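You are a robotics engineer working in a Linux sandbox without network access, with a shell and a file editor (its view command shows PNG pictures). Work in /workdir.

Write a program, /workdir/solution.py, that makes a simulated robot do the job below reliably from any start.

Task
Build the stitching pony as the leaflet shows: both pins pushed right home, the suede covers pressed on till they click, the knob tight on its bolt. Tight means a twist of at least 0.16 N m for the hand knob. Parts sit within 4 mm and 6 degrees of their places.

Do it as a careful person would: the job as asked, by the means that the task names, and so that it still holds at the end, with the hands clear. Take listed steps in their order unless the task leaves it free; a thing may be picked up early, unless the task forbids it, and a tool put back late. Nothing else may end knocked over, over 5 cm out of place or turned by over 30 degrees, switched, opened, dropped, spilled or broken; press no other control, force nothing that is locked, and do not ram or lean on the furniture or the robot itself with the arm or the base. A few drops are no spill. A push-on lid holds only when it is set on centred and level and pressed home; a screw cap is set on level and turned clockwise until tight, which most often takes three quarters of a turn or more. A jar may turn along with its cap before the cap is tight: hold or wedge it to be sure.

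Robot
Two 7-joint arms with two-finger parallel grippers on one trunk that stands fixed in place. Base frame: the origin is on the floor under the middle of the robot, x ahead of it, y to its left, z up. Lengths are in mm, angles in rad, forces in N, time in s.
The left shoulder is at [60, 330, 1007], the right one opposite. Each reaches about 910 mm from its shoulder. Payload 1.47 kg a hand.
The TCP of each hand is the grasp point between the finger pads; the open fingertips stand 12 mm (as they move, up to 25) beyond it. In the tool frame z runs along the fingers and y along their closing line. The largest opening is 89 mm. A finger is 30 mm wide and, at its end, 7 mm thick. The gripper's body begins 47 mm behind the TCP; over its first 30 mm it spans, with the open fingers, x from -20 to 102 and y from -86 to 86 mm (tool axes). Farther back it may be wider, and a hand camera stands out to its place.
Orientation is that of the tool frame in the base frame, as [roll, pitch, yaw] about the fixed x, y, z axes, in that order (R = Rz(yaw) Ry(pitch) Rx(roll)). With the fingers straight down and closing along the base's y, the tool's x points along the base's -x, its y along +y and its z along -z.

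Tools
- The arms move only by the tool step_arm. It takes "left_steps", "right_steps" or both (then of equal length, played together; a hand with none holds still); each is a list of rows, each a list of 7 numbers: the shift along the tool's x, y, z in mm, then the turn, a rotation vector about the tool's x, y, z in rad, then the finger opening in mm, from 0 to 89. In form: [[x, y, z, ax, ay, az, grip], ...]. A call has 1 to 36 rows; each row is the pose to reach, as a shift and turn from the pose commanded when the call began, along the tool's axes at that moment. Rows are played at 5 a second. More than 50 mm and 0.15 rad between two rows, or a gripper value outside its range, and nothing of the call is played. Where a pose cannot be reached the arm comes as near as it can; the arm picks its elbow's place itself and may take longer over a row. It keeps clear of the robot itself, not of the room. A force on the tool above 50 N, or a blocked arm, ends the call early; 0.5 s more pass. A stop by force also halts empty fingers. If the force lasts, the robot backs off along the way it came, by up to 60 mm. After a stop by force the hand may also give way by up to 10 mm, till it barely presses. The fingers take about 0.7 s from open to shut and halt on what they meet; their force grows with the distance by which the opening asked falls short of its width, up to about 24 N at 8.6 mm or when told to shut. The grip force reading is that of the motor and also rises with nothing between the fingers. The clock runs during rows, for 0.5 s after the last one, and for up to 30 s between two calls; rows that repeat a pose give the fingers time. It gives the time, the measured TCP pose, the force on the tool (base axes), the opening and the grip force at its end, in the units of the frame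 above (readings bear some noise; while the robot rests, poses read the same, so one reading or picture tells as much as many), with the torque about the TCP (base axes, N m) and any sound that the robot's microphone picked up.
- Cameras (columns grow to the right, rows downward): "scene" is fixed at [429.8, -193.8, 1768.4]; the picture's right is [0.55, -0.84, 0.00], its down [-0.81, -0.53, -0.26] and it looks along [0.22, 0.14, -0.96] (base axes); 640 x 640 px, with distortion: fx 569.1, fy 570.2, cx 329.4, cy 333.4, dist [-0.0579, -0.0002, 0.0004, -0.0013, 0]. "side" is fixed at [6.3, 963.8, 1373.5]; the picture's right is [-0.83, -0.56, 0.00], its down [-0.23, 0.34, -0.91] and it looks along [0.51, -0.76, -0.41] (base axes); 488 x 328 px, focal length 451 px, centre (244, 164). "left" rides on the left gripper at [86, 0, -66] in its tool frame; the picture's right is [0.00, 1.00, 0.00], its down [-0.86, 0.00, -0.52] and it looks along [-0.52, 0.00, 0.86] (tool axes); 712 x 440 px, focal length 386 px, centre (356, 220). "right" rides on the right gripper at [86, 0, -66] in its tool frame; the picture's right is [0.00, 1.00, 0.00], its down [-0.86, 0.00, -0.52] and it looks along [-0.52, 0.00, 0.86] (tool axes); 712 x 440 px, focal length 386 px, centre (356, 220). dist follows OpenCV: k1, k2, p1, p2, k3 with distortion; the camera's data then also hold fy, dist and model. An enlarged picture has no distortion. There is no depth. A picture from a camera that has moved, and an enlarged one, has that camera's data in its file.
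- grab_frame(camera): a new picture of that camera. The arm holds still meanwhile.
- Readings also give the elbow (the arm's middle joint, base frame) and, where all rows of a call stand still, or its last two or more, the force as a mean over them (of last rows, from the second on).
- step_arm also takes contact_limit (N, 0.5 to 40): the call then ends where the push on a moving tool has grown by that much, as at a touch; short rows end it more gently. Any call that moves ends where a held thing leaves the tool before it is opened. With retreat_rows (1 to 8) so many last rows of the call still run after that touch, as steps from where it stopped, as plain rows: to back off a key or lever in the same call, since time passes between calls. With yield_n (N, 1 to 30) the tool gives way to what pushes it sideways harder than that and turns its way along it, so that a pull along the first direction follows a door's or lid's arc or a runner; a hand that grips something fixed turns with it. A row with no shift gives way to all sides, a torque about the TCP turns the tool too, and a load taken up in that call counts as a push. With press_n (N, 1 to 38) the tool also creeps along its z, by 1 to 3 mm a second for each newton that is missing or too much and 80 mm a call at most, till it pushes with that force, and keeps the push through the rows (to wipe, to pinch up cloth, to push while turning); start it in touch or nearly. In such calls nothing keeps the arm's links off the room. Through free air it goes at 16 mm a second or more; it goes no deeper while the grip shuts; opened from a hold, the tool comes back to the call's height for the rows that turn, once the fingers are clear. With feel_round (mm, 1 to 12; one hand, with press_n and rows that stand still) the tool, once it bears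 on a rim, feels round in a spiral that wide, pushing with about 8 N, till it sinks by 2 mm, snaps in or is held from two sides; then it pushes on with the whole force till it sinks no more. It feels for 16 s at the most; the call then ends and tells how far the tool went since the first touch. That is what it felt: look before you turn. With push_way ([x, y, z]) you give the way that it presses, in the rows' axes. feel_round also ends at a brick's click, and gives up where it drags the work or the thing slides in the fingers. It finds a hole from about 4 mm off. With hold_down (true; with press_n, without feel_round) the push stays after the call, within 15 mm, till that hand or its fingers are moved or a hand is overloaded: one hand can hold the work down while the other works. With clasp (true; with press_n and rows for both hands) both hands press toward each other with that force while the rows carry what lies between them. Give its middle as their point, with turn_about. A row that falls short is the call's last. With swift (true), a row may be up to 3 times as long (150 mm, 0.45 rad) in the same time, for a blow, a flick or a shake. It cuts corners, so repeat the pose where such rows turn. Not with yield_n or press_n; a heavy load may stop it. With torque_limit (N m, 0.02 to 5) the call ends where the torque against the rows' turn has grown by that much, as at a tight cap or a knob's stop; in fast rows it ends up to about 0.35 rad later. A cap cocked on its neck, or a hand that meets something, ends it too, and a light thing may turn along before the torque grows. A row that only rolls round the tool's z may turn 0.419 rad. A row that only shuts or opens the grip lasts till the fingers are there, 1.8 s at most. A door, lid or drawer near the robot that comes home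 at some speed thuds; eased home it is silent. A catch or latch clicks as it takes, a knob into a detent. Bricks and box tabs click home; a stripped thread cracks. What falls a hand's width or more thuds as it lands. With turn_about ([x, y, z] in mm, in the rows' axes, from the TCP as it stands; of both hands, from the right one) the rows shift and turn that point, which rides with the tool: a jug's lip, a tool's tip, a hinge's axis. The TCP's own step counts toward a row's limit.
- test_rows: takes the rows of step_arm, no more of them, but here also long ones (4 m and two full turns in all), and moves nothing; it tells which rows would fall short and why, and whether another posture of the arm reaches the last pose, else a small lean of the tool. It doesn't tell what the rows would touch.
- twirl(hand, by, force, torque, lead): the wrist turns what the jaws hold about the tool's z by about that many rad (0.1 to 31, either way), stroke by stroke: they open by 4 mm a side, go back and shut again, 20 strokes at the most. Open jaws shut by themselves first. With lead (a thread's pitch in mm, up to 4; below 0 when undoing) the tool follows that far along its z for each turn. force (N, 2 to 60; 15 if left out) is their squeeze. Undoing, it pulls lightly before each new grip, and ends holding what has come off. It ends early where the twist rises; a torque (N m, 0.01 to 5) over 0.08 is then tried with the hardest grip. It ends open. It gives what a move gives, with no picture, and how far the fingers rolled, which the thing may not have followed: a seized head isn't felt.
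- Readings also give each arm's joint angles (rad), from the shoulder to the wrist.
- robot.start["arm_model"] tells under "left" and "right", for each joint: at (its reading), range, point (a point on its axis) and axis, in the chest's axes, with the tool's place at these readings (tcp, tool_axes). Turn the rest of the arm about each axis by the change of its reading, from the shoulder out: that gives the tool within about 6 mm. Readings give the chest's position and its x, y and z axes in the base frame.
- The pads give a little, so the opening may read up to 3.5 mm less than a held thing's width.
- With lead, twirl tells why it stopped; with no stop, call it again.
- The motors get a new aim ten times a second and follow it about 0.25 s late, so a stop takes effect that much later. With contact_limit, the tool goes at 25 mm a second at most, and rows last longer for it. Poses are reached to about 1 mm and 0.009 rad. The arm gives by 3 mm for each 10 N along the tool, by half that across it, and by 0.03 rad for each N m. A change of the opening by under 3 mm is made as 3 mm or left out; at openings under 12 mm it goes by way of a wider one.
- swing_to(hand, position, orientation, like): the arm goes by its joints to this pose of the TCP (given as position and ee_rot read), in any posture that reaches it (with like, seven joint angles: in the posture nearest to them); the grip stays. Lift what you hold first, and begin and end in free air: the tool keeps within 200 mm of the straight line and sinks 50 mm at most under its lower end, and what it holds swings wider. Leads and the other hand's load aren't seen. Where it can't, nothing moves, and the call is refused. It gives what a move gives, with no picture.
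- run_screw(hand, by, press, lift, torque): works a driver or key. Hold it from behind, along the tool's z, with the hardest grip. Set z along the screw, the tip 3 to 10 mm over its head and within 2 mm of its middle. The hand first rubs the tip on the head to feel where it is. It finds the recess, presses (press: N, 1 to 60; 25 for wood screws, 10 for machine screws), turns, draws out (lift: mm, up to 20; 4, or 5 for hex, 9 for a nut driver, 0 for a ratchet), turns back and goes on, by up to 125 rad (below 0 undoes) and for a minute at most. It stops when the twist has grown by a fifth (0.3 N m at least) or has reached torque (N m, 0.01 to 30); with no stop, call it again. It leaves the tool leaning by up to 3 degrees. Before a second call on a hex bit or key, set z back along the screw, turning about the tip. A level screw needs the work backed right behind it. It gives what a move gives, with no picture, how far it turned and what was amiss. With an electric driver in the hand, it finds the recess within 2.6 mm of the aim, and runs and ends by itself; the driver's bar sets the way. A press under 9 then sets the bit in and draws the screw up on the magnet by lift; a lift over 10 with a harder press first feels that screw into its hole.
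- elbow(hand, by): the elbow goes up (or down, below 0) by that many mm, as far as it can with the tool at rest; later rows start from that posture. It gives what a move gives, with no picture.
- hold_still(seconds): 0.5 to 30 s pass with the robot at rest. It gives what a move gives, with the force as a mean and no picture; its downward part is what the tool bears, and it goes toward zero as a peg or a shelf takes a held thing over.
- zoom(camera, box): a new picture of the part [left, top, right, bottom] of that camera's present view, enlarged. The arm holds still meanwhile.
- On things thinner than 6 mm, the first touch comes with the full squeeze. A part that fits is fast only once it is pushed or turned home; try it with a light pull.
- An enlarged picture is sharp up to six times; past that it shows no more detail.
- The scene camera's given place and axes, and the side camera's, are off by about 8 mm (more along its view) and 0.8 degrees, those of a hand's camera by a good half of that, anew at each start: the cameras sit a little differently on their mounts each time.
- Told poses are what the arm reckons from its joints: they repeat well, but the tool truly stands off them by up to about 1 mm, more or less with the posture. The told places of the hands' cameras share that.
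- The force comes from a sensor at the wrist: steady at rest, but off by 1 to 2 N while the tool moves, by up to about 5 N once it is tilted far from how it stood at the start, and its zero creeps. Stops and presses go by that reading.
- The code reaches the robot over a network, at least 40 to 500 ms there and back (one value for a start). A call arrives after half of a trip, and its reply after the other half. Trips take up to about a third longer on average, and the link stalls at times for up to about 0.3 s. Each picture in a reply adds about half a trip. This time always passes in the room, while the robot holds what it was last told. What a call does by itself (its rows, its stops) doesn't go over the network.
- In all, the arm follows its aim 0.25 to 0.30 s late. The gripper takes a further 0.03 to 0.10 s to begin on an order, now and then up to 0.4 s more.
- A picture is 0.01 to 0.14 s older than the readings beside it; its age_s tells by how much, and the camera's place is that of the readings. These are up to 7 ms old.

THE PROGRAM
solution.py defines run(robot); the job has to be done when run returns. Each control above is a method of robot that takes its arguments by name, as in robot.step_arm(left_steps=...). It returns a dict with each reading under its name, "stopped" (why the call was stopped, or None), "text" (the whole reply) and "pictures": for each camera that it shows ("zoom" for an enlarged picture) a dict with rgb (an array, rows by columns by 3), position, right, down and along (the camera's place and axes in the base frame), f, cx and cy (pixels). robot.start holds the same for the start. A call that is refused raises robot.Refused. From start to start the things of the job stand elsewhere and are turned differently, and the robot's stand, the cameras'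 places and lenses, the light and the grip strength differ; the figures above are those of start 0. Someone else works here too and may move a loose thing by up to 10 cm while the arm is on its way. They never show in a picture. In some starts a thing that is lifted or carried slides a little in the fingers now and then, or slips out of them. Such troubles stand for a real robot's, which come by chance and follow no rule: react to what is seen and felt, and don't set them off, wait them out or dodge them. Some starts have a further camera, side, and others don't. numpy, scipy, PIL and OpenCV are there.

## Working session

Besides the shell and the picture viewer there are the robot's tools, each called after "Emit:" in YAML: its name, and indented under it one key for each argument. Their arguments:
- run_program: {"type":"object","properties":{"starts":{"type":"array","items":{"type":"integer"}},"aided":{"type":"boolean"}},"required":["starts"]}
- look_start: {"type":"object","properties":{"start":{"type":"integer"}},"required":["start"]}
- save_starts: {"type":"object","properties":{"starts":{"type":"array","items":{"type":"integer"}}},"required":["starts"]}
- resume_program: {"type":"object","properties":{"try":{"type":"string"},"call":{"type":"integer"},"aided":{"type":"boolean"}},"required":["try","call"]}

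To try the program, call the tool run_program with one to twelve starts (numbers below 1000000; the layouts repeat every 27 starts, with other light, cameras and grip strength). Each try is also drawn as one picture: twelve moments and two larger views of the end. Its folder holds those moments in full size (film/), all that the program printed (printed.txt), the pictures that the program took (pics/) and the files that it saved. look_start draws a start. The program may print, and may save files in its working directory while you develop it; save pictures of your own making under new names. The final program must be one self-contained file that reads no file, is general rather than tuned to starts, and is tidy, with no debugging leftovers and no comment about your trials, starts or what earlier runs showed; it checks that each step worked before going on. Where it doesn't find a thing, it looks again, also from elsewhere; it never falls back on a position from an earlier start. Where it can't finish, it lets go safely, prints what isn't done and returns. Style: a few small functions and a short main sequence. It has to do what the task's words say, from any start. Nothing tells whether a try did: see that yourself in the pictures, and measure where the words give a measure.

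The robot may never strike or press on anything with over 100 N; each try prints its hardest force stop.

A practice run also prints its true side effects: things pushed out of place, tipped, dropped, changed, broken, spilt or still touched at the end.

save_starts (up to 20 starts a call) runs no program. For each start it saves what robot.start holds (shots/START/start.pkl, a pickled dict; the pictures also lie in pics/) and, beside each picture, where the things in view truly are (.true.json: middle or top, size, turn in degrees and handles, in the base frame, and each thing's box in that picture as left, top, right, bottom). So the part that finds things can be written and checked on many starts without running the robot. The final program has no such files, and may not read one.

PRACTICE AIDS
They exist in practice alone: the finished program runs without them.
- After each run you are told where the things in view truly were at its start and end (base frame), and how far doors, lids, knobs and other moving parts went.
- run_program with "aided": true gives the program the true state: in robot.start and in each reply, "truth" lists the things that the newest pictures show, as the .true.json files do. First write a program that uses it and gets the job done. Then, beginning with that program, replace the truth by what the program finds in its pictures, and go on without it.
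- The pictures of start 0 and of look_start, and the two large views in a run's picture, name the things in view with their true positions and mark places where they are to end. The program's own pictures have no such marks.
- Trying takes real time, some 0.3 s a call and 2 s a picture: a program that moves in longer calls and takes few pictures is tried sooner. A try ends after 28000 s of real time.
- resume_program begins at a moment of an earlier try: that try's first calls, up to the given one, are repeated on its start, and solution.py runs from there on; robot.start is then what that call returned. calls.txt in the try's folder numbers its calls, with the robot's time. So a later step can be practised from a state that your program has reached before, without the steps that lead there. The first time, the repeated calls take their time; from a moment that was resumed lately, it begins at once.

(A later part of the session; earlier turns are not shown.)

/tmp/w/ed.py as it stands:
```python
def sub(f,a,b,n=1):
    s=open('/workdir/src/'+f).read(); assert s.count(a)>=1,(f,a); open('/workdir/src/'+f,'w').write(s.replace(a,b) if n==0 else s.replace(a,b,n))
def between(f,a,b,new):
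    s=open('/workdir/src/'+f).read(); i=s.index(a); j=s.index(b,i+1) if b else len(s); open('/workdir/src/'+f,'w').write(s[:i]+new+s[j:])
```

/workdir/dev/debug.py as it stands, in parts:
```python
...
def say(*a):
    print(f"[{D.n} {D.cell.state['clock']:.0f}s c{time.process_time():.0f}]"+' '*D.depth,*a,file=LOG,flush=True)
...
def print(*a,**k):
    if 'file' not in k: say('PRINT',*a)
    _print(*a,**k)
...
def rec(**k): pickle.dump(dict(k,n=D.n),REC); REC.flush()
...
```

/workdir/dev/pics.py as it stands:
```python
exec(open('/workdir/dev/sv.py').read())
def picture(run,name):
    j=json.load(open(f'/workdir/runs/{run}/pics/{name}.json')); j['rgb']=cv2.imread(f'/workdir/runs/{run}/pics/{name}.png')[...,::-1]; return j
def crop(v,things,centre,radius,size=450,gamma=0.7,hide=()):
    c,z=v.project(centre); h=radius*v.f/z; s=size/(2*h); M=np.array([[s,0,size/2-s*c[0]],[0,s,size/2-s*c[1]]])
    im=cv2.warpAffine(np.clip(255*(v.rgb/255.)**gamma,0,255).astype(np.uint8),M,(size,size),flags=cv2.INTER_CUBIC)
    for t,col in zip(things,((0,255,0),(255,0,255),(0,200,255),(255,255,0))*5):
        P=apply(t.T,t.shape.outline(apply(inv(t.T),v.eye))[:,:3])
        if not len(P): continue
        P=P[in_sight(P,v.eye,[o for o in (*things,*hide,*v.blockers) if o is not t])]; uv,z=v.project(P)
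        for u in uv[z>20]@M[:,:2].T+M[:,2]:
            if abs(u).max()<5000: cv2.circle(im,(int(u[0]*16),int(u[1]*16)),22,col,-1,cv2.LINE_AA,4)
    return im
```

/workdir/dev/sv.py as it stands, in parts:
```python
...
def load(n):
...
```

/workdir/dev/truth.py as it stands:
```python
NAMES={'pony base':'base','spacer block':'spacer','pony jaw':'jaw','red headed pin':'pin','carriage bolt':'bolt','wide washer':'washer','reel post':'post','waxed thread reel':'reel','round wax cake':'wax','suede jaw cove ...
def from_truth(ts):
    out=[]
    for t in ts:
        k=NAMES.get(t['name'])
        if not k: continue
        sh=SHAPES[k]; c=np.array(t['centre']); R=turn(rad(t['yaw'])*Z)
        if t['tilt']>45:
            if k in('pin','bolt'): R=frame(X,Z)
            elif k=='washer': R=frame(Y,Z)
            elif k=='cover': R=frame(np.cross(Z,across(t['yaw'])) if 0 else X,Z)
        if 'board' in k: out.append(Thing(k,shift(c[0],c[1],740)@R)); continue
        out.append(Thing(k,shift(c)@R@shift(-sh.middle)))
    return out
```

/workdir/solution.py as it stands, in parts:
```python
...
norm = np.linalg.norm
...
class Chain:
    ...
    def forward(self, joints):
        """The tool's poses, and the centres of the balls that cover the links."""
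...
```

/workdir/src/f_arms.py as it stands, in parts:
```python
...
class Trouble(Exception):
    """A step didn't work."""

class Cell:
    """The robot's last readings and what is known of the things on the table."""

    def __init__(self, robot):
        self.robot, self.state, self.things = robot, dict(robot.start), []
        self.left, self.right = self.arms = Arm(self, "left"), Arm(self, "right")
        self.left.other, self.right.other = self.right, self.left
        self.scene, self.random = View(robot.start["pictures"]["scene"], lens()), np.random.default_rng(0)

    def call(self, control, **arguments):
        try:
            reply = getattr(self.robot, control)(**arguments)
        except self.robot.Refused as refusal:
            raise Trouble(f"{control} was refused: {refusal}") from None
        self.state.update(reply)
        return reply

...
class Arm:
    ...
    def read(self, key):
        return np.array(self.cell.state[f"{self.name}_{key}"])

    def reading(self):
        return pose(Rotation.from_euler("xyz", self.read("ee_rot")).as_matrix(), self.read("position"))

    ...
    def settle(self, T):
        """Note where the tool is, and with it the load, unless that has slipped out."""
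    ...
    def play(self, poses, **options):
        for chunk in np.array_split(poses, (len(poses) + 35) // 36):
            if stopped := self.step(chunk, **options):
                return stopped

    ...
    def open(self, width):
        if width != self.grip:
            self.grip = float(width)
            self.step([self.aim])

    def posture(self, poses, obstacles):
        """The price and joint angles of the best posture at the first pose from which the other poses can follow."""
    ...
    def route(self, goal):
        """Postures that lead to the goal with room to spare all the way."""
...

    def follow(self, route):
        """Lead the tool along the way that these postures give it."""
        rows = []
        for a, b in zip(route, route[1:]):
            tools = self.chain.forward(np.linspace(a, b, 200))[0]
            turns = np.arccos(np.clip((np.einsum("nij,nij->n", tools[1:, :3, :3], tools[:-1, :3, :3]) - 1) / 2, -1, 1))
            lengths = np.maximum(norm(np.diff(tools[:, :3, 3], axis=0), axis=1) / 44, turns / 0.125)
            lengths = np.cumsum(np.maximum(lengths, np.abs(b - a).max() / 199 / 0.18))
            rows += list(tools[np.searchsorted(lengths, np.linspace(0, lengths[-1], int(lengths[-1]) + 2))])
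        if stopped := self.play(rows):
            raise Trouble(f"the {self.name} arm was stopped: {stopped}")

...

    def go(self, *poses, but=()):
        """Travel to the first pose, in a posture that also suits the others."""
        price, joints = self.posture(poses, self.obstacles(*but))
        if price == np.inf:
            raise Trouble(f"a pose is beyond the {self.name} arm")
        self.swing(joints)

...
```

```bash
cd /workdir; cat src/i_*.py src/j_*.py
```

```text
# ---------------------------------------------------------------- where the parts go

# On the base: the place, the way in, how deep that is, the part that receives it and the one to hold against the push.
FITS = {
    "spacer": (shift(0, 0, 18), -Z, 40, "base", None),
    "jaw": (shift(-23.3, 0, 26), -Z, 48, "base", None),
    "pin": (frame(X, Y, (-43.6, 12, 43)), X, 74, "base", "base"),
    "cover": (shift(-9.3, 0, 196), -Z, 20, "jaw", None),
    "bolt": (frame(X, Y, (-31.3, 0, 126)), X, 85.5, "jaw", "base"),
    "washer": (frame(X, Y, (36.9, 0, 126)), -X, 20.1, "bolt", "bolt"),
    "knob": (frame(X, Y, (46.5, 0, 126)), -X, 7.7, "bolt", "bolt"),
    "wax": (shift(100, 0, 6), -Z, 12, "base", None),
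    "post": (shift(-100, 0, 6), -Z, 12, "base", None),
    "reel": (shift(-100, 0, 18), -Z, 58, "post", None)}
STANDOFF = 14
STROKE = rad(120)

# Where the boards hold parts: the board, the place on it and how deep that is.
HOLDERS = {
    "jaw": [("jaw board", shift(x, 85, 9) @ S, 28) for x in (-70, 20) for S in spins(2)],
    "pin": [("jaw board", frame(X, Z, (-75, -25, 25)), 6), ("parts board", frame(-X, Z, (69.7, -95, 25)), 6)],
    "bolt": [("jaw board", frame(X, Z, (-46, -95.3, 25)), 6)],
    "washer": [("parts board", frame(X, Z, (-75.5, -15, 23)), 7)]}

# Which of its own directions may point up when a part is set down for a new grasp, if not just z.
STANDS = {"spacer": (Z, -Z, X, Y), "cover": (Z, -Z, X), "pin": (X, Z), "bolt": (X, Z), "knob": (Z, -Z), "post": (Z, X)}


class Seat:
    """A place for a part, on a carrier or else on the table. The host is the part that receives it."""

    def __init__(self, cell, kind, place, carrier=None, way=-Z, depth=0, host=None, steady=None, price=0):
        self.kind, self.place, self.carrier, self.way, self.depth = kind, place, carrier, way, depth
        self.host, self.steady, self.price = host or carrier, steady, price
        self.arms = cell.arms if not steady else [cell.left if self.axis[1] < 0 else cell.right]

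    @property
    def axis(self):
        return self.carrier.T[:3, :3] @ self.way if self.carrier else self.way

    @property
    def T(self):
        T = self.carrier.T @ self.place if self.carrier else self.place
        if self.host is self.carrier:
            return T
        return shift(apply(self.host.T @ inv(self.carrier.T @ self.host.place), self.mouth(T)) - self.mouth(T)) @ T

    def mouth(self, T):
        """Where the part first meets its host on the way to this pose."""
        return T[:3, 3] + self.axis * ((SHAPES[self.kind].corners @ T[:3, :3].T @ self.axis).max() - self.depth)

    def short(self, thing):
        """How far the part stands out of the seat; infinite if it isn't in line with it."""
        short = (apply(self.T, thing.shape.middle) - thing.middle) @ self.axis
        stray = thing.shape.distance(apply(inv(self.T) @ shift(short * self.axis) @ thing.T, thing.shape.corners)).max()
        return short if stray < 6 and short > -14 else np.inf

    def station(self, arm, thing, choice=None, T=None):
        station = Station(arm, thing, self.T if T is None else T, -(self.depth + STANDOFF) * self.axis, choice)
        if self.kind == "knob" and self.steady:
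            off_axis = norm(np.cross(station.tools[..., :3, 3] - self.T[:3, 3], self.axis), axis=-1)
            station.prices[(off_axis > 1) | (station.tools[..., :3, 2] @ self.axis < 0.999)] = np.inf
            station.stroke = STROKE
        return station


def open_seats(cell, kind):
    """The places on the pony where a part of this kind is still missing."""
    place, way, depth, host, steady = FITS[kind]
    seats = []
    for S in spins(PARTS.count(kind)):
        if not any(np.allclose(thing.place, S @ place) for thing in cell.built(kind)):
            hosts = sorted(cell.built(host), key=lambda thing: norm((thing.place - S @ place)[:3, 3]))
            seats.append(Seat(cell, kind, S @ place, cell.base, apply(S, way), depth, hosts[0], steady and cell.built(steady)[0]))
    return seats


def base_price(cell, T):
    """How ill a pose suits the base: it is best between the boards and across the robot, with the post's end to the left."""
    (front, middle), (post,), (x, y, z) = table_front(cell), cell.loose("post"), T[:3, 3]
    room = gap(apply(T, cell.base.shape.spread(6)), cell.known(cell.base), 20, False).min()
    askew = norm(rotvec(T @ turn(np.pi / 2 * Z))) + abs(z - TABLE) / 10
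    return (abs(x - max(front + 75, 530)) / 25 + abs(y - middle) / 30 + 8 * askew + max(70 - abs(x - post.middle[0]), 0) / 20
            + (20 / room if room > 3 else 50))


def base_seats(cell):
    front, middle = table_front(cell)
    poses = [shift(max(front + 75, 530) + x, middle + y, TABLE) @ turn((yaw - np.pi / 2) * Z)
             for x, y, yaw in itertools.product(range(-20, 200, 10), range(-30, 31, 10), (0, -0.15, 0.15))]
    return sorted([Seat(cell, "base", T, price=base_price(cell, T)) for T in poses], key=lambda seat: seat.price)[:3]


def standing(shape, up):
    """The pose in which the shape rests at the origin on the side opposite to up."""
    planes, weight = ConvexHull(shape.corners).equations, shape.skin.mean(0)
    down = planes[(planes[:, :3] @ up / -(planes[:, :3] @ weight + planes[:, 3])).argmin(), :3]
    T = inv(frame(-down, X + Y + Z, shape.middle))
    return shift(0, 0, -lowest(shape, T[None])[0]) @ T


def free_spots(cell, thing):
    """Points on the table or on a board, in different regions, each with the radius of the free room round it."""
    front, middle = table_front(cell)
    origin, free = np.array([front, middle - 500]), np.pad(np.ones((240, 498), np.uint8), 1)
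    for other in cell.known(thing):
        for k, hull in enumerate(other.shape.hulls):
            outline = cv2.convexHull(((apply(other.T, hull.points)[:, :2] - origin)[:, ::-1] / 2).astype(np.int32))
            cv2.drawContours(free, [outline], 0, 0, 1 if other.kind in BOARDS and k == 0 else cv2.FILLED)
    room = 2 * cv2.distanceTransform(free, cv2.DIST_L2, 5).ravel()
    points = origin + 2 * np.indices(free.shape).reshape(2, -1).T
    anchors = [(540, middle + y) for y in (-330, -180, 180, 330)] + [(660, middle + y) for y in (-130, 0, 130)]
    for k in {(np.minimum(room, 65) - norm(points - anchor, axis=1) / 4).argmax() for anchor in anchors}:
        on_board = gap(np.r_[points[k], TABLE + 4], boards(cell), table=False) < 0
        yield np.r_[points[k], TABLE + 9 * on_board], room[k]


def stages(cell, thing):
    """Seats where a part can wait for a new grasp."""
    if thing is cell.base:
        return base_seats(cell)
    seats, spots = [], list(free_spots(cell, thing))
    for up in STANDS.get(thing.kind, (Z,)):
        T = standing(thing.shape, up)
        radius = norm(apply(T, thing.shape.corners)[:, :2], axis=1).max()
        tippy = apply(T, thing.shape.corners)[:, 2].max() / radius / 2
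        seats += [Seat(cell, thing.kind, shift(spot) @ S @ T, price=tippy + 60 / room)
                  for spot, room in spots if room > radius + 6 for S in spins(12)]
    for kind, place, depth in HOLDERS.get(thing.kind, ()):
        seat = Seat(cell, thing.kind, place, cell.loose(kind)[0], depth=depth)
        if seat.short(thing) > 5 and gap(apply(seat.T, thing.shape.skin), cell.known(thing, seat.carrier), table=False).min() > 4:
            seats.append(seat)
    return seats


def plan_via_stage(cell, thing, starts, ends):
    """A plan that sets the part down so that a second grasp can serve one of the end stations, or at least is likelier to."""
    def outlook(seat):
        there, on = (min([(offers[seat][s.arm] + s.prices.min(0)).min() for s in stations], default=0) for stations in (starts, ends))
        return seat.price + there + min(on, 12 + sum(min(offer.min(), 5) for offer in offers[seat].values()))

    seats, fallback = stages(cell, thing), None
    offers = {seat: {arm: seat.station(arm, thing).prices.min(0) + grasps(thing.kind)[2] for arm in cell.arms} for seat in seats}
    for seat in seats:
        seat.price += cell.random.random()
    for _ in range(min(len(seats), 16)):
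        seats.remove(seat := min(seats, key=outlook))
        stations = {arm: seat.station(arm, thing) for arm in cell.arms}
        if plan := cheapest([(start, stations[start.arm]) for start in starts]):
            if not ends or cheapest([(stations[end.arm], end) for end in ends]):
                return plan, seat
            fallback = fallback or (plan, seat)
        for other in seats:
            other.price += norm(apply(other.T, thing.shape.middle) - apply(seat.T, thing.shape.middle)) < 30
    return fallback


def way_out(thing, seats):
    """The shift that frees a part: back along its way in if it is part way into a seat, else upward."""
    for seat in seats:
        if seat.short(thing) < seat.depth:
            return -(seat.depth + STANDOFF - seat.short(thing)) * seat.axis
    return 60 * Z


def plan_move(cell, thing, seats):
    """A plan that takes the part to the first of the seats that one grasp can serve, else to a stage, and that seat."""
    starts = {arm: Station(arm, thing, thing.T, way_out(thing, seats)) for arm in cell.arms}
    ends = [[seat.station(arm, thing) for arm in seat.arms] for seat in seats]
    for seat, stations in zip(seats, ends):
        if plan := cheapest([(starts[end.arm], end) for end in stations]):
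            return plan, seat
    return plan_via_stage(cell, thing, list(starts.values()), ends and ends[0])


def burden(cell, thing):
    """A loose part that lies on this one, if there is any."""
    rising = carry([shift(0, 0, z) @ thing.T for z in (6, 12, 20, 30)], thing.shape.skin)
    for other in cell.loose(*RESTS):
        if other is not thing and other.sure and gap(rising, [other], table=False).min() < min(gap(apply(thing.T, thing.shape.skin), [other], table=False).min() - 1, -2):
            return other


def neighbour(cell, thing):
    """A loose part that stands close to this one, if there is any."""
    near = [other for other in cell.loose(*RESTS) if other is not thing and other.sure
            and gap(apply(thing.T, thing.shape.skin), [other], 40, False).min() < 35]
    return near[cell.random.integers(len(near))] if near else None


def next_part(cell, kind):
    """The loose part of this kind to take next, and the open seats in the order that leaves its twin the nearer one."""
    def rank(thing):
        entered = any(seat.short(thing) < seat.depth for seat in seats)
        return not entered, not thing.sure, bool(burden(cell, thing)), thing.T[2, 2] > 0.995, -thing.T[2, 0]

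    seats = open_seats(cell, kind)
    thing, *twins = sorted(cell.loose(kind), key=rank)
    sign, point = (-1, twins[0].middle) if twins and twins[0].sure else (1, thing.middle)
    return thing, sorted(seats, key=lambda seat: sign * norm(seat.T[:3, 3] - point))


# ---------------------------------------------------------------- taking, measuring and letting go

NUDGED = trust((0.004, 0.004, 0.03), (2, 2, 1))
DRIFT = trust(0.002, 1)
FINE = (4, 2.5, 1.5, 1.2)


def recheck(cell, thing, views, weight, poses=()):
    """Correct a thing's pose by the views, and make sure that it is still there, or at one of the other poses."""
    copy, others = cell.looks_of(thing)
    copy = best_fit([copy, *map(copy.at, poses)], views, weight, FINE, others).thing
    fit({copy: weight, **{view.lens: DRIFT for view in views if view.lens.kind == "own lens"}}, views, FINE[1:], others)
    if (confirmed(copy, views, others) - 0.42).sum() < -5:
        thing.sure = thing.place is not None
        raise Trouble(f"the {thing.kind} isn't where it was")
    cell.move(thing, copy.T)


def see_load(arm, views):
    """Measure how the load sits between the fingers: about as it did, unless the pictures clearly show that it has slid."""
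    thing, pads, others = arm.load, (fingertip(arm.span) - 8) * Z, arm.cell.known(arm.load)
    slips = [np.eye(4)] + [turn(s * angle * Y, pads) for s in SIDES for angle in (0.15, 0.35)]
    slips += [shift(6 * s * way) for s in SIDES for way in (X, Z)]
    weight = trust((0.03, 0.12, 0.03), (3, 0.5, 3), arm.T, apply(arm.T, pads) - thing.middle)
    kept = best_fit([thing.at(thing.T)], views, 20 * weight, FINE, others)
    slid = best_fit([thing.at(arm.T @ slip @ arm.hold) for slip in slips], views, weight, FINE, others, thing)
    thing.T = (slid if slid.evidence > kept.evidence + 8 else kept).thing.T
    arm.carry(thing)


def see_seat(arm, seat):
    """Measure the seat's carrier and host in new pictures, and give these."""
    cell, views, mouth = arm.cell, [arm.picture()], seat.mouth(seat.T)
    if seat.carrier:
        views += [] if arm.other.parked else [arm.other.picture()]
        if in_sight(mouth[None], cell.scene.eye, arm.body()[:2] + arm.other.body()[:2], 5)[0]:
            views.append(cell.picture(mouth, 120))
        for view in views[1:]:
            view.lens = Thing("own lens", view.lens.T, view.lens.shape)
        recheck(cell, seat.carrier, views, NUDGED, [shift(by * seat.axis) @ seat.carrier.T for by in (6, 12) if seat.steady])
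    if seat.host is not seat.carrier:
        seat.host.T = seat.carrier.T @ seat.host.place
        recheck(cell, seat.host, views, trust(0.015, 0.5, lever=seat.host.T[:3, 3] - seat.host.middle))
    return views


def watch(arm, seat):
    """Bring the idle hand's camera to where it sees the seat's mouth from the side that the working hand's camera can't tell."""
    mouth, side = seat.mouth(seat.T), arm.T[:3, 1] if seat.axis[2] < -0.5 else np.cross(Z, seat.axis)
    side = unit(side * (1, 1, 0)) * np.sign(side @ (arm.other.chain.shoulder - mouth))
    with contextlib.suppress(Trouble):
        arm.other.look(mouth - 12 * seat.axis, 190, side + 0.45 * Z + 0.5 * unit(arm.T[:3, 2] * (1, 1, 0)) * (not seat.steady))


def grip(plan, thing):
    """Shut the hand on a thing as planned, after a last look at it."""
    arm, grasp = plan.arm, inv(thing.T) @ plan.start
    arm.open(opening(plan.width))
    arm.go(*plan.source.path(plan.start), but=[thing])
    recheck(arm.cell, thing, [arm.picture()], trust(0.02, 1))
    tool = thing.T @ grasp
    if not (arm.line(tool @ shift(0, 0, -30), 20) or arm.line(tool, 4, contact_limit=8)):
        arm.open(0)
        if abs(arm.width - plan.width) < 3.5:
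            arm.span = arm.width
            return grasp
    arm.open(opening(plan.width))
    arm.line(tool @ shift(0, 0, -HOVER), 15)
    raise Trouble(f"the {arm.name} hand got no good hold on the {thing.kind}")


def pick(plan, thing):
    arm = plan.arm
    arm.other.park()
    grasp = grip(plan, thing)
    thing.T = arm.T @ inv(grasp)
    arm.carry(thing)
    if stopped := arm.line(shift(plan.source.way) @ arm.aim, 8):
        raise Trouble(f"the {thing.kind} doesn't come free: {stopped}")
    see_load(arm, [arm.picture()])


def steady(arm, thing):
    """Hold a part of the pony, with the fingers side by side so that they don't lift it."""
    station = Station(arm, thing, thing.T, 0 * Z)
    station.prices += 3 * np.abs(station.tools[..., 2, 1])
    if not (plan := cheapest([(station, station)])):
        raise Trouble(f"the {arm.name} hand can't get at the {thing.kind}")
    grip(plan, thing)
    arm.reserve(arm.T)


def let_go(arm):
    width, arm.span = arm.span, None
    arm.carry(None)
    arm.open(opening(width))
    arm.line(arm.aim @ shift(0, 0, -HOVER), 12)
    arm.reserve()
```

```bash
cd /workdir; cat src/k_*.py src/z_*.py; cat dev/debug.py; cat /tmp/w/e_swing.py
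```

```text
# ---------------------------------------------------------------- fitting parts

PROBES = np.vstack([0 * Z, ring(1.3, 0, 5)[[0, 2, 4, 1, 3]], ring(2.5, 0, 7)[[3, 0, 4, 1, 5, 2, 6]]])
CLICK = 32
PITCH, TIGHT = 1.5, 0.28


def push(arm, tool, axis, force, pace=1.6):
    """Go along the axis through the tool pose until the push has grown by the force."""
    return arm.line(shift((4 + 0.3 * force) * axis) @ tool, pace, contact_limit=force)


def insert(arm, seat, aim):
    """Push the load into its seat; where it bears on a rim, measure again and try a little to the side."""
    thing, out = arm.load, seat.depth + 4
    force, enough = (10, 10) if thing.kind == "cover" and seat.host else (6, 5)
    for probe in PROBES if seat.host else PROBES[:2]:
        see_load(arm, see_seat(arm, seat))
        tool = shift(apply(frame(seat.axis, X), probe) * (1 if out > seat.depth - 4 else 0.5)) @ aim()
        if gap(apply(tool, hand_points(arm.width, 4)), arm.obstacles()).min() < -1.5:
            raise Trouble(f"the {thing.kind} sits askew in the hand")
        arm.line(shift(-out * seat.axis) @ tool, 6)
        push(arm, tool, seat.axis, force)
        if seat.short(thing) < enough:
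            see_load(arm, see_seat(arm, seat))
        if seat.short(thing) < enough:
            return
        out = min((apply(seat.T, thing.shape.middle) - thing.middle) @ seat.axis, seat.depth + 1) + 4
        arm.line(shift(-4 * seat.axis) @ arm.aim, 3)
    raise Trouble(f"the {thing.kind} doesn't go in")


def screw(arm, angle, pace, lead=PITCH, **options):
    """Roll the tool by the angle, following the thread. Gives how far it turned, and whether that was stopped."""
    start, angles = arm.aim, np.linspace(0, angle, int(abs(angle) / pace) + 2)[1:]
    stopped = arm.play([start @ turn(a * Z) @ shift(0, 0, lead * a / 2 / np.pi) for a in angles], **options)
    return rotvec(inv(start) @ arm.aim)[2], bool(stopped)


def start_thread(arm):
    """Turn the knob under a light push until a light pull shows that the thread has taken it."""
    for force in (5, 9, 14):
        turned, _ = screw(arm, STROKE, 0.2, press_n=force)
        start = arm.aim
        arm.line(start @ shift(0, 0, -0.3 * force), 1)
        arm.load.fast = bool(arm.line(arm.aim @ shift(0, 0, -4.5), 1, contact_limit=4))
        arm.line(start @ shift(0, 0, -0.3 * force), 2)
        if arm.load.fast:
            return
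        screw(arm, -turned, 0.3)
    raise Trouble("the thread doesn't take the knob")


def put(plan, seat):
    """Carry the load to its seat and fit it there, while the other hand holds against a sideways push."""
    arm, thing = plan.arm, plan.arm.load
    spin = min(SYMMETRIES[thing.kind], key=lambda S: norm(rotvec(inv(seat.T @ S) @ plan.end @ arm.hold)))

    def aim():
        return seat.T @ spin @ inv(arm.hold)

    arm.go(*plan.target.path(aim())[::-1])
    arm.reserve(*plan.target.path(aim()))
    if seat.host:
        watch(arm, seat)
    if seat.steady:
        see_load(arm, see_seat(arm, seat))
        steady(arm.other, seat.steady)
    try:
        insert(arm, seat, aim)
        if seat.host and thing.kind == "cover":
            push(arm, aim(), seat.axis, CLICK, 1)
        if seat.host and thing.kind == "knob":
            start_thread(arm)
    except Trouble:
        if arm.load:
            arm.line(plan.target.path(aim())[-1], 5)
        raise
    withdraw(arm, thing, seat)


def withdraw(arm, thing, seat):
    """Take both hands off, and look where the part has come to rest."""
    for hand in (arm, arm.other):
        if hand.span is not None:
            let_go(hand)
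    if seat.carrier:
        views, home = see_seat(arm, seat), seat.T @ frame(Z, (inv(seat.T) @ thing.T)[:3, 0])
        home = min(home @ SYMMETRIES[thing.kind], key=lambda T: norm(rotvec(inv(T) @ thing.T)))
        recheck(arm.cell, thing, views, trust(0.02, 1), [shift(-by * seat.axis) @ home for by in np.arange(-10, seat.depth, 5)])


def pokes(thing, seat):
    """The poses of the shut hand, in the part's frame, at which the fingertips bear on the middle of the part's back."""
    axis, tools = seat.T[:3, :3].T @ seat.axis, []
    back = thing.shape.middle + axis * ((thing.shape.corners - thing.shape.middle) @ axis).min()
    for way, spin in itertools.product(np.vstack([Z, ring(0.35, 1, 8), ring(0.7, 1, 8)]), spins(12)):
        T = frame(axis, X + Y) @ frame(way, X) @ spin
        tips = apply(T, fingers(0).corners)
        tools.append(shift(back - tips[tips @ axis > (tips @ axis).max() - 0.4].mean(0)) @ T)
    return np.array(tools), np.zeros(len(tools)), 6 * (1 - np.array(tools)[:, :3, 2] @ axis)


def press(cell, thing, seat):
    """Push a part right home with the fingertips."""
    stations = [seat.station(arm, thing, pokes(thing, seat)) for arm in seat.arms]
    if not (plan := cheapest([(station, station) for station in stations])):
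        raise Trouble(f"no hand can press on the {thing.kind}")
    arm, hover, poke = plan.arm, plan.start @ shift(0, 0, -HOVER), inv(seat.T) @ plan.start
    arm.other.park()
    arm.open(0)
    arm.go(hover, plan.start)
    arm.reserve(hover, plan.start)
    if seat.steady:
        steady(arm.other, seat.steady)
    see_seat(arm, seat)
    arm.line(shift(-STANDOFF * seat.axis) @ seat.T @ poke, 15)
    pressed = push(arm, seat.T @ poke, seat.axis, CLICK if thing.kind == "cover" else 10, 1)
    short = ((seat.T @ poke)[:3, 3] - arm.T[:3, 3]) @ seat.axis
    arm.line(shift(-STANDOFF * seat.axis) @ seat.T @ poke, 5)
    arm.line(hover, 15)
    arm.reserve()
    thing.T = shift((seat.short(thing) - short) * seat.axis) @ thing.T
    withdraw(arm, thing, seat)
    thing.fast = thing.kind == "cover" and bool(pressed) and short < 2


def twist_tight(arm):
    """Turn the held knob stroke by stroke, slowly once it is snug, until the wrist feels the twist."""
    snug, idle = False, arm.read("moment")
    for _ in range(30):
        turned = 0
        while turned < STROKE - 0.03:
            angle, stopped = screw(arm, 0.08, 0.045) if snug else screw(arm, STROKE - turned, 0.3, torque_limit=0.15)
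            turned, snug, twist = turned + angle, snug or stopped, (idle - arm.read("moment")) @ arm.T[:3, 2]
            if twist > TIGHT:
                return
        arm.open(opening(arm.span))
        screw(arm, -turned, 0.4, 0)
        snug, idle = twist > 0.1, arm.read("moment")
        arm.open(0)
        if abs(arm.width - arm.span) > 5:
            raise Trouble("the hand lost its hold on the knob")
    raise Trouble("the knob doesn't get tight")


def tighten(cell, knob, seat):
    """Screw the knob tight while the other hand holds the bolt's head."""
    (arm,), spin = seat.arms, inv(seat.T) @ knob.T
    knob.T = seat.T @ frame(Z, spin[:3, 0], spin[2, 3] * Z)
    steady(arm.other, seat.steady)
    station = seat.station(arm, knob, T=knob.T)
    if not (plan := cheapest([(station, station)])):
        raise Trouble("no hand can get at the knob")
    grasp = grip(plan, knob)
    try:
        twist_tight(arm)
    finally:
        knob.T = arm.T @ inv(grasp)
    withdraw(arm, knob, seat)


# ---------------------------------------------------------------- the job

ORDER = ("spacer", "jaw", "pin", "cover", "bolt", "washer", "knob", "wax", "post", "reel")


def set_down(arm):
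    """Put the load on a free spot, or failing that right below."""
    thing, choice = arm.load, (inv(arm.hold)[None], np.array([arm.span]), np.zeros(1))
    seats = {seat.station(arm, thing, choice): seat for seat in stages(arm.cell, thing)}
    for station, seat in seats.items():
        station.prices += seat.price / 2
    with contextlib.suppress(Trouble):
        if seats and (plan := cheapest([(station, station) for station in seats])):
            put(plan, seats[plan.target])
    if arm.load:
        arm.line(shift(0, 0, TABLE - arm.T[2, 3]) @ arm.aim, 4, contact_limit=5)
        let_go(arm)


def clear_hands(cell):
    """Let go of everything safely and park the arms."""
    for arm in sorted(cell.arms, key=lambda arm: bool(arm.load)):
        arm.reserve()
        if arm.span is not None and (not arm.load or arm.load.fast):
            let_go(arm)
        elif not arm.parked:
            arm.back_off()
        if arm.load:
            set_down(arm)
        with contextlib.suppress(Trouble):
            arm.park()
    for arm in cell.arms:
        arm.park()


def fetch(cell, thing, seats):
    """Move a part to one of the seats; failing that, to a stage for a new grasp, or else move aside what is in its way."""
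    other = burden(cell, thing)
    found = not other and plan_move(cell, thing, seats)
    if not found and (other := other or neighbour(cell, thing)):
        locate(cell, thing := other)
        found = plan_move(cell, thing, [])
    if not found:
        raise Trouble(f"no hand can get at the {thing.kind}")
    pick(found[0], thing)
    put(*found)
    return found[1]


def lay_base(cell):
    """Turn the base so that each hand can work on one of its ends. Gives whether it lies so."""
    locate(cell, cell.base)
    seats = base_seats(cell)
    if base_price(cell, cell.base.T) < seats[0].price + 1.5:
        cell.base.place = np.eye(4)
        return True
    fetch(cell, cell.base, seats)


def install(cell, kind):
    """Work on the next loose part of this kind. Gives whether none is left."""
    thing, seats = next_part(cell, kind)
    locate(cell, thing)
    seat = min(seats, key=lambda seat: seat.short(thing))
    if not thing.fast and (seat.short(thing) > 3.5 or kind == "knob"):
        seat = fetch(cell, thing, seats)
        if seat not in seats:
            return False
    if kind == "knob":
        tighten(cell, thing, seat)
    elif not thing.fast and seat.short(thing) < 8 and (kind == "cover" or kind in ("pin", "bolt") and seat.short(thing) > 1.5):
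        press(cell, thing, seat)
    if not thing.fast and (seat.short(thing) > 3.5 or kind == "cover"):
        raise Trouble(f"the {kind} isn't home")
    if kind != "knob":
        thing.T = cell.base.T @ seat.place
    cell.add(thing, seat.place)
    return not cell.loose(kind)


def persist(cell, step, *arguments):
    """Repeat a step until it tells that it is done, and start afresh after each trouble."""
    troubled = False
    for _ in range(14):
        try:
            if troubled:
                clear_hands(cell)
                if cell.built("base"):
                    locate(cell, cell.base)
            troubled = False
            if step(cell, *arguments):
                return
        except Trouble as trouble:
            print(f"Starting this step afresh: {trouble}")
            troubled = True
    raise Trouble("it failed too often")


def run(robot):
    cell = Cell(robot)
    try:
        persist(cell, survey)
        persist(cell, lay_base)
        for kind in ORDER:
            persist(cell, install, kind)
        print("The pony is built.")
    except Trouble as trouble:
        print(f"Stopped, as {trouble}. Not done:", ", ".join(kind for kind in ORDER if len(cell.built(kind)) < PARTS.count(kind)))
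    with contextlib.suppress(Trouble):
        clear_hands(cell)
import os,sys,time,pickle,traceback
exec(open('/workdir/dev/truth.py').read())
np.set_printoptions(precision=1,suppress=True,linewidth=200)
class D: n=0; cell=None; depth=0; truth=[]; pics=0
LOG=open('log.txt','w')
def say(*a):
    print(f"[{D.n} {D.cell.state['clock']:.0f}s c{time.process_time():.0f}]"+' '*D.depth,*a,file=LOG,flush=True)
_print=print
def print(*a,**k):
    if 'file' not in k: say('PRINT',*a)
    _print(*a,**k)
REC=open('rec.pkl','wb')
def rec(**k): pickle.dump(dict(k,n=D.n),REC); REC.flush()
def slim(cell): return {k:v for k,v in cell.state.items() if k.startswith(('left_','right_','clock'))}
def wrap(name,owner=None):
    def deco(f):
        old=getattr(owner,name) if owner else globals()[name]
        def new(*a,**k): return f(old,*a,**k)
        setattr(owner,name,new) if owner else globals().__setitem__(name,new)
    return deco
@wrap('call',Cell)
def _(old,cell,c,**k):
    D.n+=1; D.cell=cell; before={a.name:(a.joints,a.aim) for a in cell.arms}; t0=cell.state['clock']
    try: r=old(cell,c,**k)
    except Trouble as e: rec(what='refused',control=c,args=k,before=before,text=str(e)); raise
    if r.get('pictures'): D.pics+=1; rec(what='picture',k=D.pics,cam=k['camera'],pic={a:b for a,b in list(r['pictures'].values())[0].items() if a!='rgb'},state=slim(cell))
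    else: rec(what='move',control=c,args=k,before=before,state=slim(cell),dt=cell.state['clock']-t0,stopped=r['stopped'])
    if r.get('truth'): D.truth=r['truth']
    extra=' | '.join(l for l in r['text'].split('\n') if l and not l.startswith(('left_','right_','clock','chest','right joints','left joints','taken','truth')))
    if extra and c=='step_arm': say('  >',extra.split('; the commanded')[0].replace('the force on the tool changed by as much as was asked','CONTACT')[:260])
    return r
def terr(t):
    c=[np.array(x['centre']) for x in D.truth if NAMES.get(x['name'])==t.kind]
    return f" true{t.middle-min(c,key=lambda p:norm(p-t.middle))}" if c else ''
def shot(views,things,tag,but=()):
    ims=[]
    for v in views[:4]:
        im=np.clip(255*(v.levels[0]/255.)**0.75,0,255).astype(np.uint8); im=cv2.resize(im,None,fx=1.5,fy=1.5,interpolation=cv2.INTER_CUBIC)
        for t,col in zip(things,((0,255,0),(0,200,255),(255,0,255),(255,255,0))*5):
            P=apply(t.T,t.shape.outline(apply(inv(t.T),v.eye))[:,:3])
            if not len(P): continue
            P=P[in_sight(P,v.eye,[o for o in D.cell.known(t,*but)+v.blockers])]; uv,z=v.project(P)
            for u in (uv[(z>20)&v.covers(uv)]+.5)*1.5-.5: cv2.circle(im,(int(u[0]*16),int(u[1]*16)),16,col,-1,cv2.LINE_AA,4)
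        ims.append(im if im.shape[0]<=660 else cv2.resize(im,(im.shape[1]*660//im.shape[0],660),interpolation=cv2.INTER_AREA))
    if ims: cv2.imwrite(f'd{D.n:04d}_{tag}.jpg',np.hstack([np.pad(i,((0,660-i.shape[0]),(0,0),(0,0))) for i in ims])[...,::-1],[1,85])
@wrap('__init__',View)
def _(old,v,*a,**k): old(v,*a,**k); v.k=D.pics
def pack(t): return (t.kind,t.T,t.place,t.sure,t.fast)
def dump(what,views,t,**k):
    c=D.cell; rec(what=what,views=[(v.k,v.lens.T,v.lens.kind) for v in views],things=[pack(x) for x in c.things],thing=pack(t),index=c.things.index(t) if t in c.things else None,truth=D.truth,arms=[(a.T,a.hold,a.span,a.load and c.things.index(a.load)) for a in c.arms],**k)
def delta(t,T0): return f"d{t.middle-apply(T0,t.shape.middle)} r{np.degrees(rotvec(t.T@inv(T0)))}"
def share(t,views): c,o=D.cell.looks_of(t); m=confirmed(c,views,o); return f"share {m.mean():.2f}/{len(m)}"
@wrap('find')
def _(old,kind,views,*a,**k):
    t,s=old(kind,views,*a,**k); dump('find',views,t,area=a[0],share=s); say('find',kind,t.middle,'up',t.T[2,:3].round(2).tolist(),f'{s:.2f}',len(views),'views'+terr(t))
    if D.depth and len(views)<=4: shot(views,[t],'find_'+kind.replace(' ','_'),[x for x in D.cell.things if x not in a[1]])
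    return t,s
@wrap('recheck')
def _(old,cell,t,views,*a):
    T0=t.T; dump('recheck',views,t,weight=a[0],poses=a[1:])
    try: old(cell,t,views,*a)
    finally: say('recheck',t.kind,delta(t,T0),share(t,views),len(views),'views'+terr(t)); (shot(views,[t],'re_'+t.kind.replace(' ','_')) if t.place is None else 0)
@wrap('see_load')
def _(old,arm,views):
    t=arm.load; T0=t.T; dump('load',views,t,arm=arm.name); old(arm,views); R=arm.T[:3,:3]
    say('load',t.kind,'tool d',(t.middle-apply(T0,t.shape.middle))@R,'r',np.degrees(rotvec(t.T@inv(T0)))@R,share(t,views),len(views),'views'+terr(t))
    shot(views,[t]+[x for x in D.cell.built('base',*RESTS) if norm(x.middle-t.middle)<300],'load_'+t.kind)
@wrap('push')
def _(old,arm,tool,axis,force,pace=1.6):
    r=old(arm,tool,axis,force,pace); e=arm.T[:3,3]-tool[:3,3]
    say(f'push {force} short {-e@axis:.1f} side',e-axis*(e@axis),'F',arm.read('force'),'w',arm.read('width'),'stopped' if r else 'FREE'); return r
@wrap('screw')
def _(old,arm,angle,*a,**k):
    r=old(arm,angle,*a,**k); say(f"screw {angle:.2f} -> {r[0]:.2f} Mz {arm.read('moment')@arm.T[:3,2]:.3f} F",arm.read('force')@arm.T[:3,:3],'w',arm.read('width'),'at',arm.T[:3,3],'q7',arm.joints[6].round(2),'elbow',arm.read('elbow')); return r
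@wrap('grip')
def _(old,plan,t):
    say('grip',t.kind,plan.arm.name,f'price {plan.price:.1f} w {plan.width}','z',plan.start[:3,2].round(2).tolist(),'->',plan.end[:3,2].round(2).tolist(),'local',(inv(t.T)@plan.start)[:3,3])
    try: return old(plan,t)
    finally: say(' width',plan.arm.read('width'),'F',plan.arm.read('force'))
@wrap('withdraw')
def _(old,arm,t,seat):
    old(arm,t,seat); say(f'rest {t.kind} short {seat.short(t):.1f} fast {t.fast}')
@wrap('swing',Arm)
def _(old,arm,goal):
    t=arm.cell.state['clock']; old(arm,goal); e=np.abs(arm.joints-goal).max()
    d=norm(arm.chain.forward(arm.joints)[1]-arm.chain.forward(goal)[1],axis=1).max()
    if d>60: say(f'swing {arm.name} ended {e:.1f} rad, {d:.0f} mm off')
def nest(name):
    @wrap(name)
    def _(old,*a,**k):
        say(name.upper(),*[x.kind if isinstance(x,(Thing,Seat)) else x for x in a if isinstance(x,(Thing,Seat,str))],*[f'STAGE {x.T[:3,3]} up{x.T[2,:3]}' for x in a if isinstance(x,Seat) and x.carrier is not D.cell.base]); D.depth+=1
        try: return old(*a,**k)
        finally: D.depth-=1
for name in ('locate','put','steady','press','tighten','set_down','clear_hands','install','lay_base'): nest(name)
def keep(cell):
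    T=cell.things
    pickle.dump(dict(n=D.n,things=[(t.kind,t.T,t.place,t.sure,t.fast) for t in T],arms=[(a.lens.T,a.lens.grey,a.grip,a.mount,a.aim) for a in cell.arms],scene=(cell.scene.lens.T,cell.scene.lens.grey),start=D.start,state={k:v for k,v in cell.state.items() if k!='pictures'}),open(f'ck{D.n}.pkl','wb'))
    say('checkpoint',D.n)
def restore(robot,path):
    d=pickle.load(open(path,'rb')); now=dict(robot.start); robot.start.update(d['start']); D.start=d['start']; cell=D.cell=Cell(robot); D.n=d['n']; cell.state.update(d['state']); cell.state.update(now)
    for k,T,p,s,f in d['things']: t=Thing(k,T); t.place,t.sure,t.fast=p,s,f; cell.things.append(t)
    cell.base=cell.things[0]; [cell.add(t,t.place) for t in cell.built(*RESTS)[:1]]; cell.scene.lens.T,cell.scene.lens.grey=d['scene']
    for a,x in zip(cell.arms,d['arms']): a.lens.T,a.lens.grey,a.grip,a.mount,a.aim=x; a.T=a.reading()
    return cell
@wrap('persist')
def _(old,cell,step,*a):
    if getattr(D,'resumed',0) and (step is survey or step is lay_base and cell.built('base') or a and not cell.loose(*a)): return
    if getattr(D,'stop',None) in a: raise Trouble('dev stop')
    old(cell,step,*a); keep(cell)
@wrap('run')
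def _(old,robot):
    global Cell
    if RESUME:
        cell=restore(robot,RESUME); rec(what='start',start=D.start); D.resumed=1; Cell=lambda r:cell
    else:
        rec(what='start',start={k:v for k,v in robot.start.items() if k!='truth'}); D.start={k:v for k,v in robot.start.items() if k!='truth'}; D.cell=type('C',(),dict(state=robot.start))
    try: old(robot)
    except Exception: say(traceback.format_exc()); raise
    import resource; _print('cpu',round(time.process_time()),'MB',resource.getrusage(0).ru_maxrss//1024)
RESUME=None

@wrap('run')
def _(old,robot):
    rec(what='start',start={k:v for k,v in robot.start.items() if k!='truth'}); D.start={k:v for k,v in robot.start.items() if k!='truth'}; D.cell=type('C',(),dict(state=robot.start))
    cell=Cell(robot); persist(cell,survey); R=np.random.default_rng(1)
    for arm in cell.arms:
        arm.other.park()
        k=0
        while k<50:
            side=1 if arm is cell.left else -1
            T=frame(-Z+R.normal(0,.6,3)*(1,1,0)+(0.3,-0.3*side,0),R.normal(size=3),(R.uniform(450,750),side*R.uniform(-120,400),R.uniform(810,1000)))
            if arm.room([T],arm.obstacles())[0]<15: continue
            price,q=arm.posture([T],arm.obstacles())
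            if price>4: continue
            k+=1
            try:
                route=arm.route(q)
                if k%2: arm.follow(route)
                else:
                    for j in route[1:]:
                        P=arm.chain.forward(j)[0]; t=cell.state['clock']; q0=arm.joints
                        try: r=cell.call('swing_to',hand=arm.name,position=P[:3,3].tolist(),orientation=Rotation.from_matrix(P[:3,:3]).as_euler('xyz').tolist(),like=j.tolist())
                        except Trouble as e: say('REFUSED',e,q0,j,P[:3,3]); arm.follow([arm.joints,j]); continue
                        arm.T=arm.aim=arm.reading(); say(f"swing_to {arm.name} dq {np.abs(j-q0).max():.2f} t {cell.state['clock']-t:.1f} err {np.abs(arm.joints-j).max():.2f} {norm(arm.T[:3,3]-P[:3,3]):.1f}",r['stopped'],' | '.join(l for l in r['text'].split('\n') if l and not l.startswith(('left_','right_','clock','chest','right joints','left joints','taken','truth')))[:200])
                if k%10==1:
                    for _ in range(2): arm.step([arm.aim]*10)
            except Trouble as e: say('trouble',e)
    keep(cell)
```

```bash
cd /workdir; cat dev/rec.py dev/ed.py dev/build.py; cat > /tmp/w/t1.py <<'E'
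import pickle,numpy as np
np.set_printoptions(precision=2,suppress=True)
f=open('/workdir/runs/030_start17/rec.pkl','rb'); R=[]
while True:
    try: R.append(pickle.load(f))
    except EOFError: break
M=[r for r in R if r['what']=='move']
for a,b,c in zip(M,M[1:],M[2:]):
    if a['control']=='swing_to' and b['control']=='step_arm':
        h=a['args']['hand']
        rows=b['args'].get(h+'_steps')
        if rows is None: continue
        t=np.array(a['args']['position']); p=np.array(a['state'][h+'_position'])
        if np.abs(np.array(rows)[:,:6]).max()<1e-6: print('read-target',p-t,'next-target',np.array(b['state'][h+'_position'])-t,np.array(c['state'][h+'_position'])-t)
e=np.array([np.array(a['state'][a['args']['hand']+'_position'])-a['args']['position'] for a in M if a['control']=='swing_to']); print(e.std(0),np.abs(e).max(0))
E
python3 /tmp/w/t1.py
```

```text
exec(open('/workdir/dev/pics.py').read())
def records(run):
    out=[]
    with open(f'/workdir/runs/{run}/rec.pkl','rb') as f:
        while 1:
            try: out.append(pickle.load(f))
            except EOFError: return out
class Run:
    def __init__(s,run):
        s.run=run; s.recs=records(run); s.start=s.recs[0]['start']; s.cell=Cell(types.SimpleNamespace(start=s.start))
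        s.pics={r['k']:r for r in s.recs if r['what']=='picture'}
        s.files=sorted([f for f in glob.glob(f'/workdir/runs/{run}/pics/*.png') if '/000_' not in f],key=lambda f:int(f.split('/')[-1].split('_')[0]))[-len(s.pics):] if s.pics else []
        cks=sorted(glob.glob(f'/workdir/runs/{run}/ck*.pkl'))
        s.ck=pickle.load(open(cks[0],'rb')) if cks else None
    def view(s,k,T,kind='lens'):
        r=s.pics[k]; c=s.cell; c.state.update(r['state'])
        for a in c.arms: a.T=a.reading()
        p=dict(r['pic'],rgb=cv2.imread(s.files[k-1])[...,::-1]); L=lens(); L.T,L.kind=T,kind
        if r['cam']=='scene': v=View(p,L,c.left.body()+c.right.body()); L.grey=s.ck and s.ck['scene'][1]
        else:
            a=getattr(c,r['cam']); v=View(p,L); a.T=v.told@inv(a.mount); v.blockers=a.body()[2:]+a.other.body(); L.grey=s.ck and s.ck['arms'][a is c.right][1]
        v.rgb,v.cam=p['rgb'],r['cam']; return v
    def world(s,things,arms=()):
        c=s.cell; c.things=[]
        for k,T,p,su,f in things:
            if k=='clutter': continue
            t=Thing(k,T); t.place,t.sure,t.fast=p,su,f; c.things.append(t)
        c.base=c.loose('base')[0] if c.loose('base') else c.built('base')[0]
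        for t in c.built(*RESTS)[:1]: c.add(t,t.place)
        for a,(T,hold,span,load) in zip(c.arms,arms): a.T,a.hold,a.span,a.load=T,hold,span,c.things[load] if load is not None else None
    def event(s,r):
        views=[s.view(*v) for v in r['views']]; s.world(r['things'],r['arms'])
        return s.cell,views,s.cell.things[r['index']] if r['index'] is not None else Thing(*r['thing'][:2])
def sub(f,a,b,n=1):
    s=open('/workdir/src/'+f).read(); assert s.count(a)>=1,(f,a); open('/workdir/src/'+f,'w').write(s.replace(a,b) if n==0 else s.replace(a,b,n))
def between(f,a,b,new):
    s=open('/workdir/src/'+f).read(); i=s.index(a); j=s.index(b,i+1) if b else len(s); open('/workdir/src/'+f,'w').write(s[:i]+new+s[j:])
import glob,sys
def source(extra=(),main=True):
    fs=sorted(glob.glob('/workdir/src/*.py'))
    if not main: fs=[f for f in fs if 'z_main' not in f]
    return ''.join(open(f).read() for f in fs)+''.join('\n\n'+open(f).read() for f in extra)
if __name__=='__main__':
    open('/workdir/solution.py','w').write(source(sys.argv[1:]))
[0.36 0.47 0.36] [0.99 1.83 0.94]
```

```bash
cd /workdir; cat > /tmp/w/ed1.py <<'E'
exec(open('/workdir/dev/ed.py').read())
between('f_arms.py','    def follow(self, route):','    def go(self','''    def trace(self, goal):
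        """The tool's poses, a row apart, on the way of the joints to a posture."""
        tools = self.chain.forward(np.linspace(self.joints, goal, 200))[0]
        turns = np.arccos(np.clip((np.einsum("nij,nij->n", tools[1:, :3, :3], tools[:-1, :3, :3]) - 1) / 2, -1, 1))
        lengths = np.maximum(norm(np.diff(tools[:, :3, 3], axis=0), axis=1) / 44, turns / 0.125)
        lengths = np.cumsum(np.maximum(lengths, np.abs(goal - self.joints).max() / 199 / 0.18))
        return tools[np.searchsorted(lengths, np.linspace(0, lengths[-1], int(lengths[-1]) + 2))]

    def swing(self, goal):
        """Travel to a posture by the joints; where that is refused, lead the tool along the same way."""
        for joints in self.route(goal)[1:]:
            T = self.chain.forward(joints)[0]
            try:
                stopped = self.cell.call("swing_to", hand=self.name, position=T[:3, 3].tolist(), like=joints.tolist(),
                                         orientation=Rotation.from_matrix(T[:3, :3]).as_euler("xyz").tolist())["stopped"]
                self.aim = self.reading()
                self.settle(self.aim)
            except Refusal:
                stopped = self.play(self.trace(joints))
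            if stopped:
                raise Trouble(f"the {self.name} arm was stopped: {stopped}")

''')
sub('f_arms.py','''class Cell:''','''class Refusal(Trouble):
    """The robot wouldn't carry out a call."""


class Cell:''')
sub('f_arms.py','raise Trouble(f"{control} was refused','raise Refusal(f"{control} was refused')
E
python3 /tmp/w/ed1.py; python3 - <<'E'
s=open('/workdir/dev/debug.py').read()
s=s.replace("except Trouble as e: rec(what='refused'","except Trouble as e: say('REFUSED',str(e)[:150]); rec(what='refused'")
s=s.replace("if extra and c=='step_arm':","if extra and (c=='step_arm' or c=='swing_to' and r['stopped']):")
open('/workdir/dev/debug.py','w').write(s)
E
python3 dev/build.py dev/debug.py; python3 -c "import ast;ast.parse(open('/workdir/solution.py').read())"
```

```text
(no output)
```

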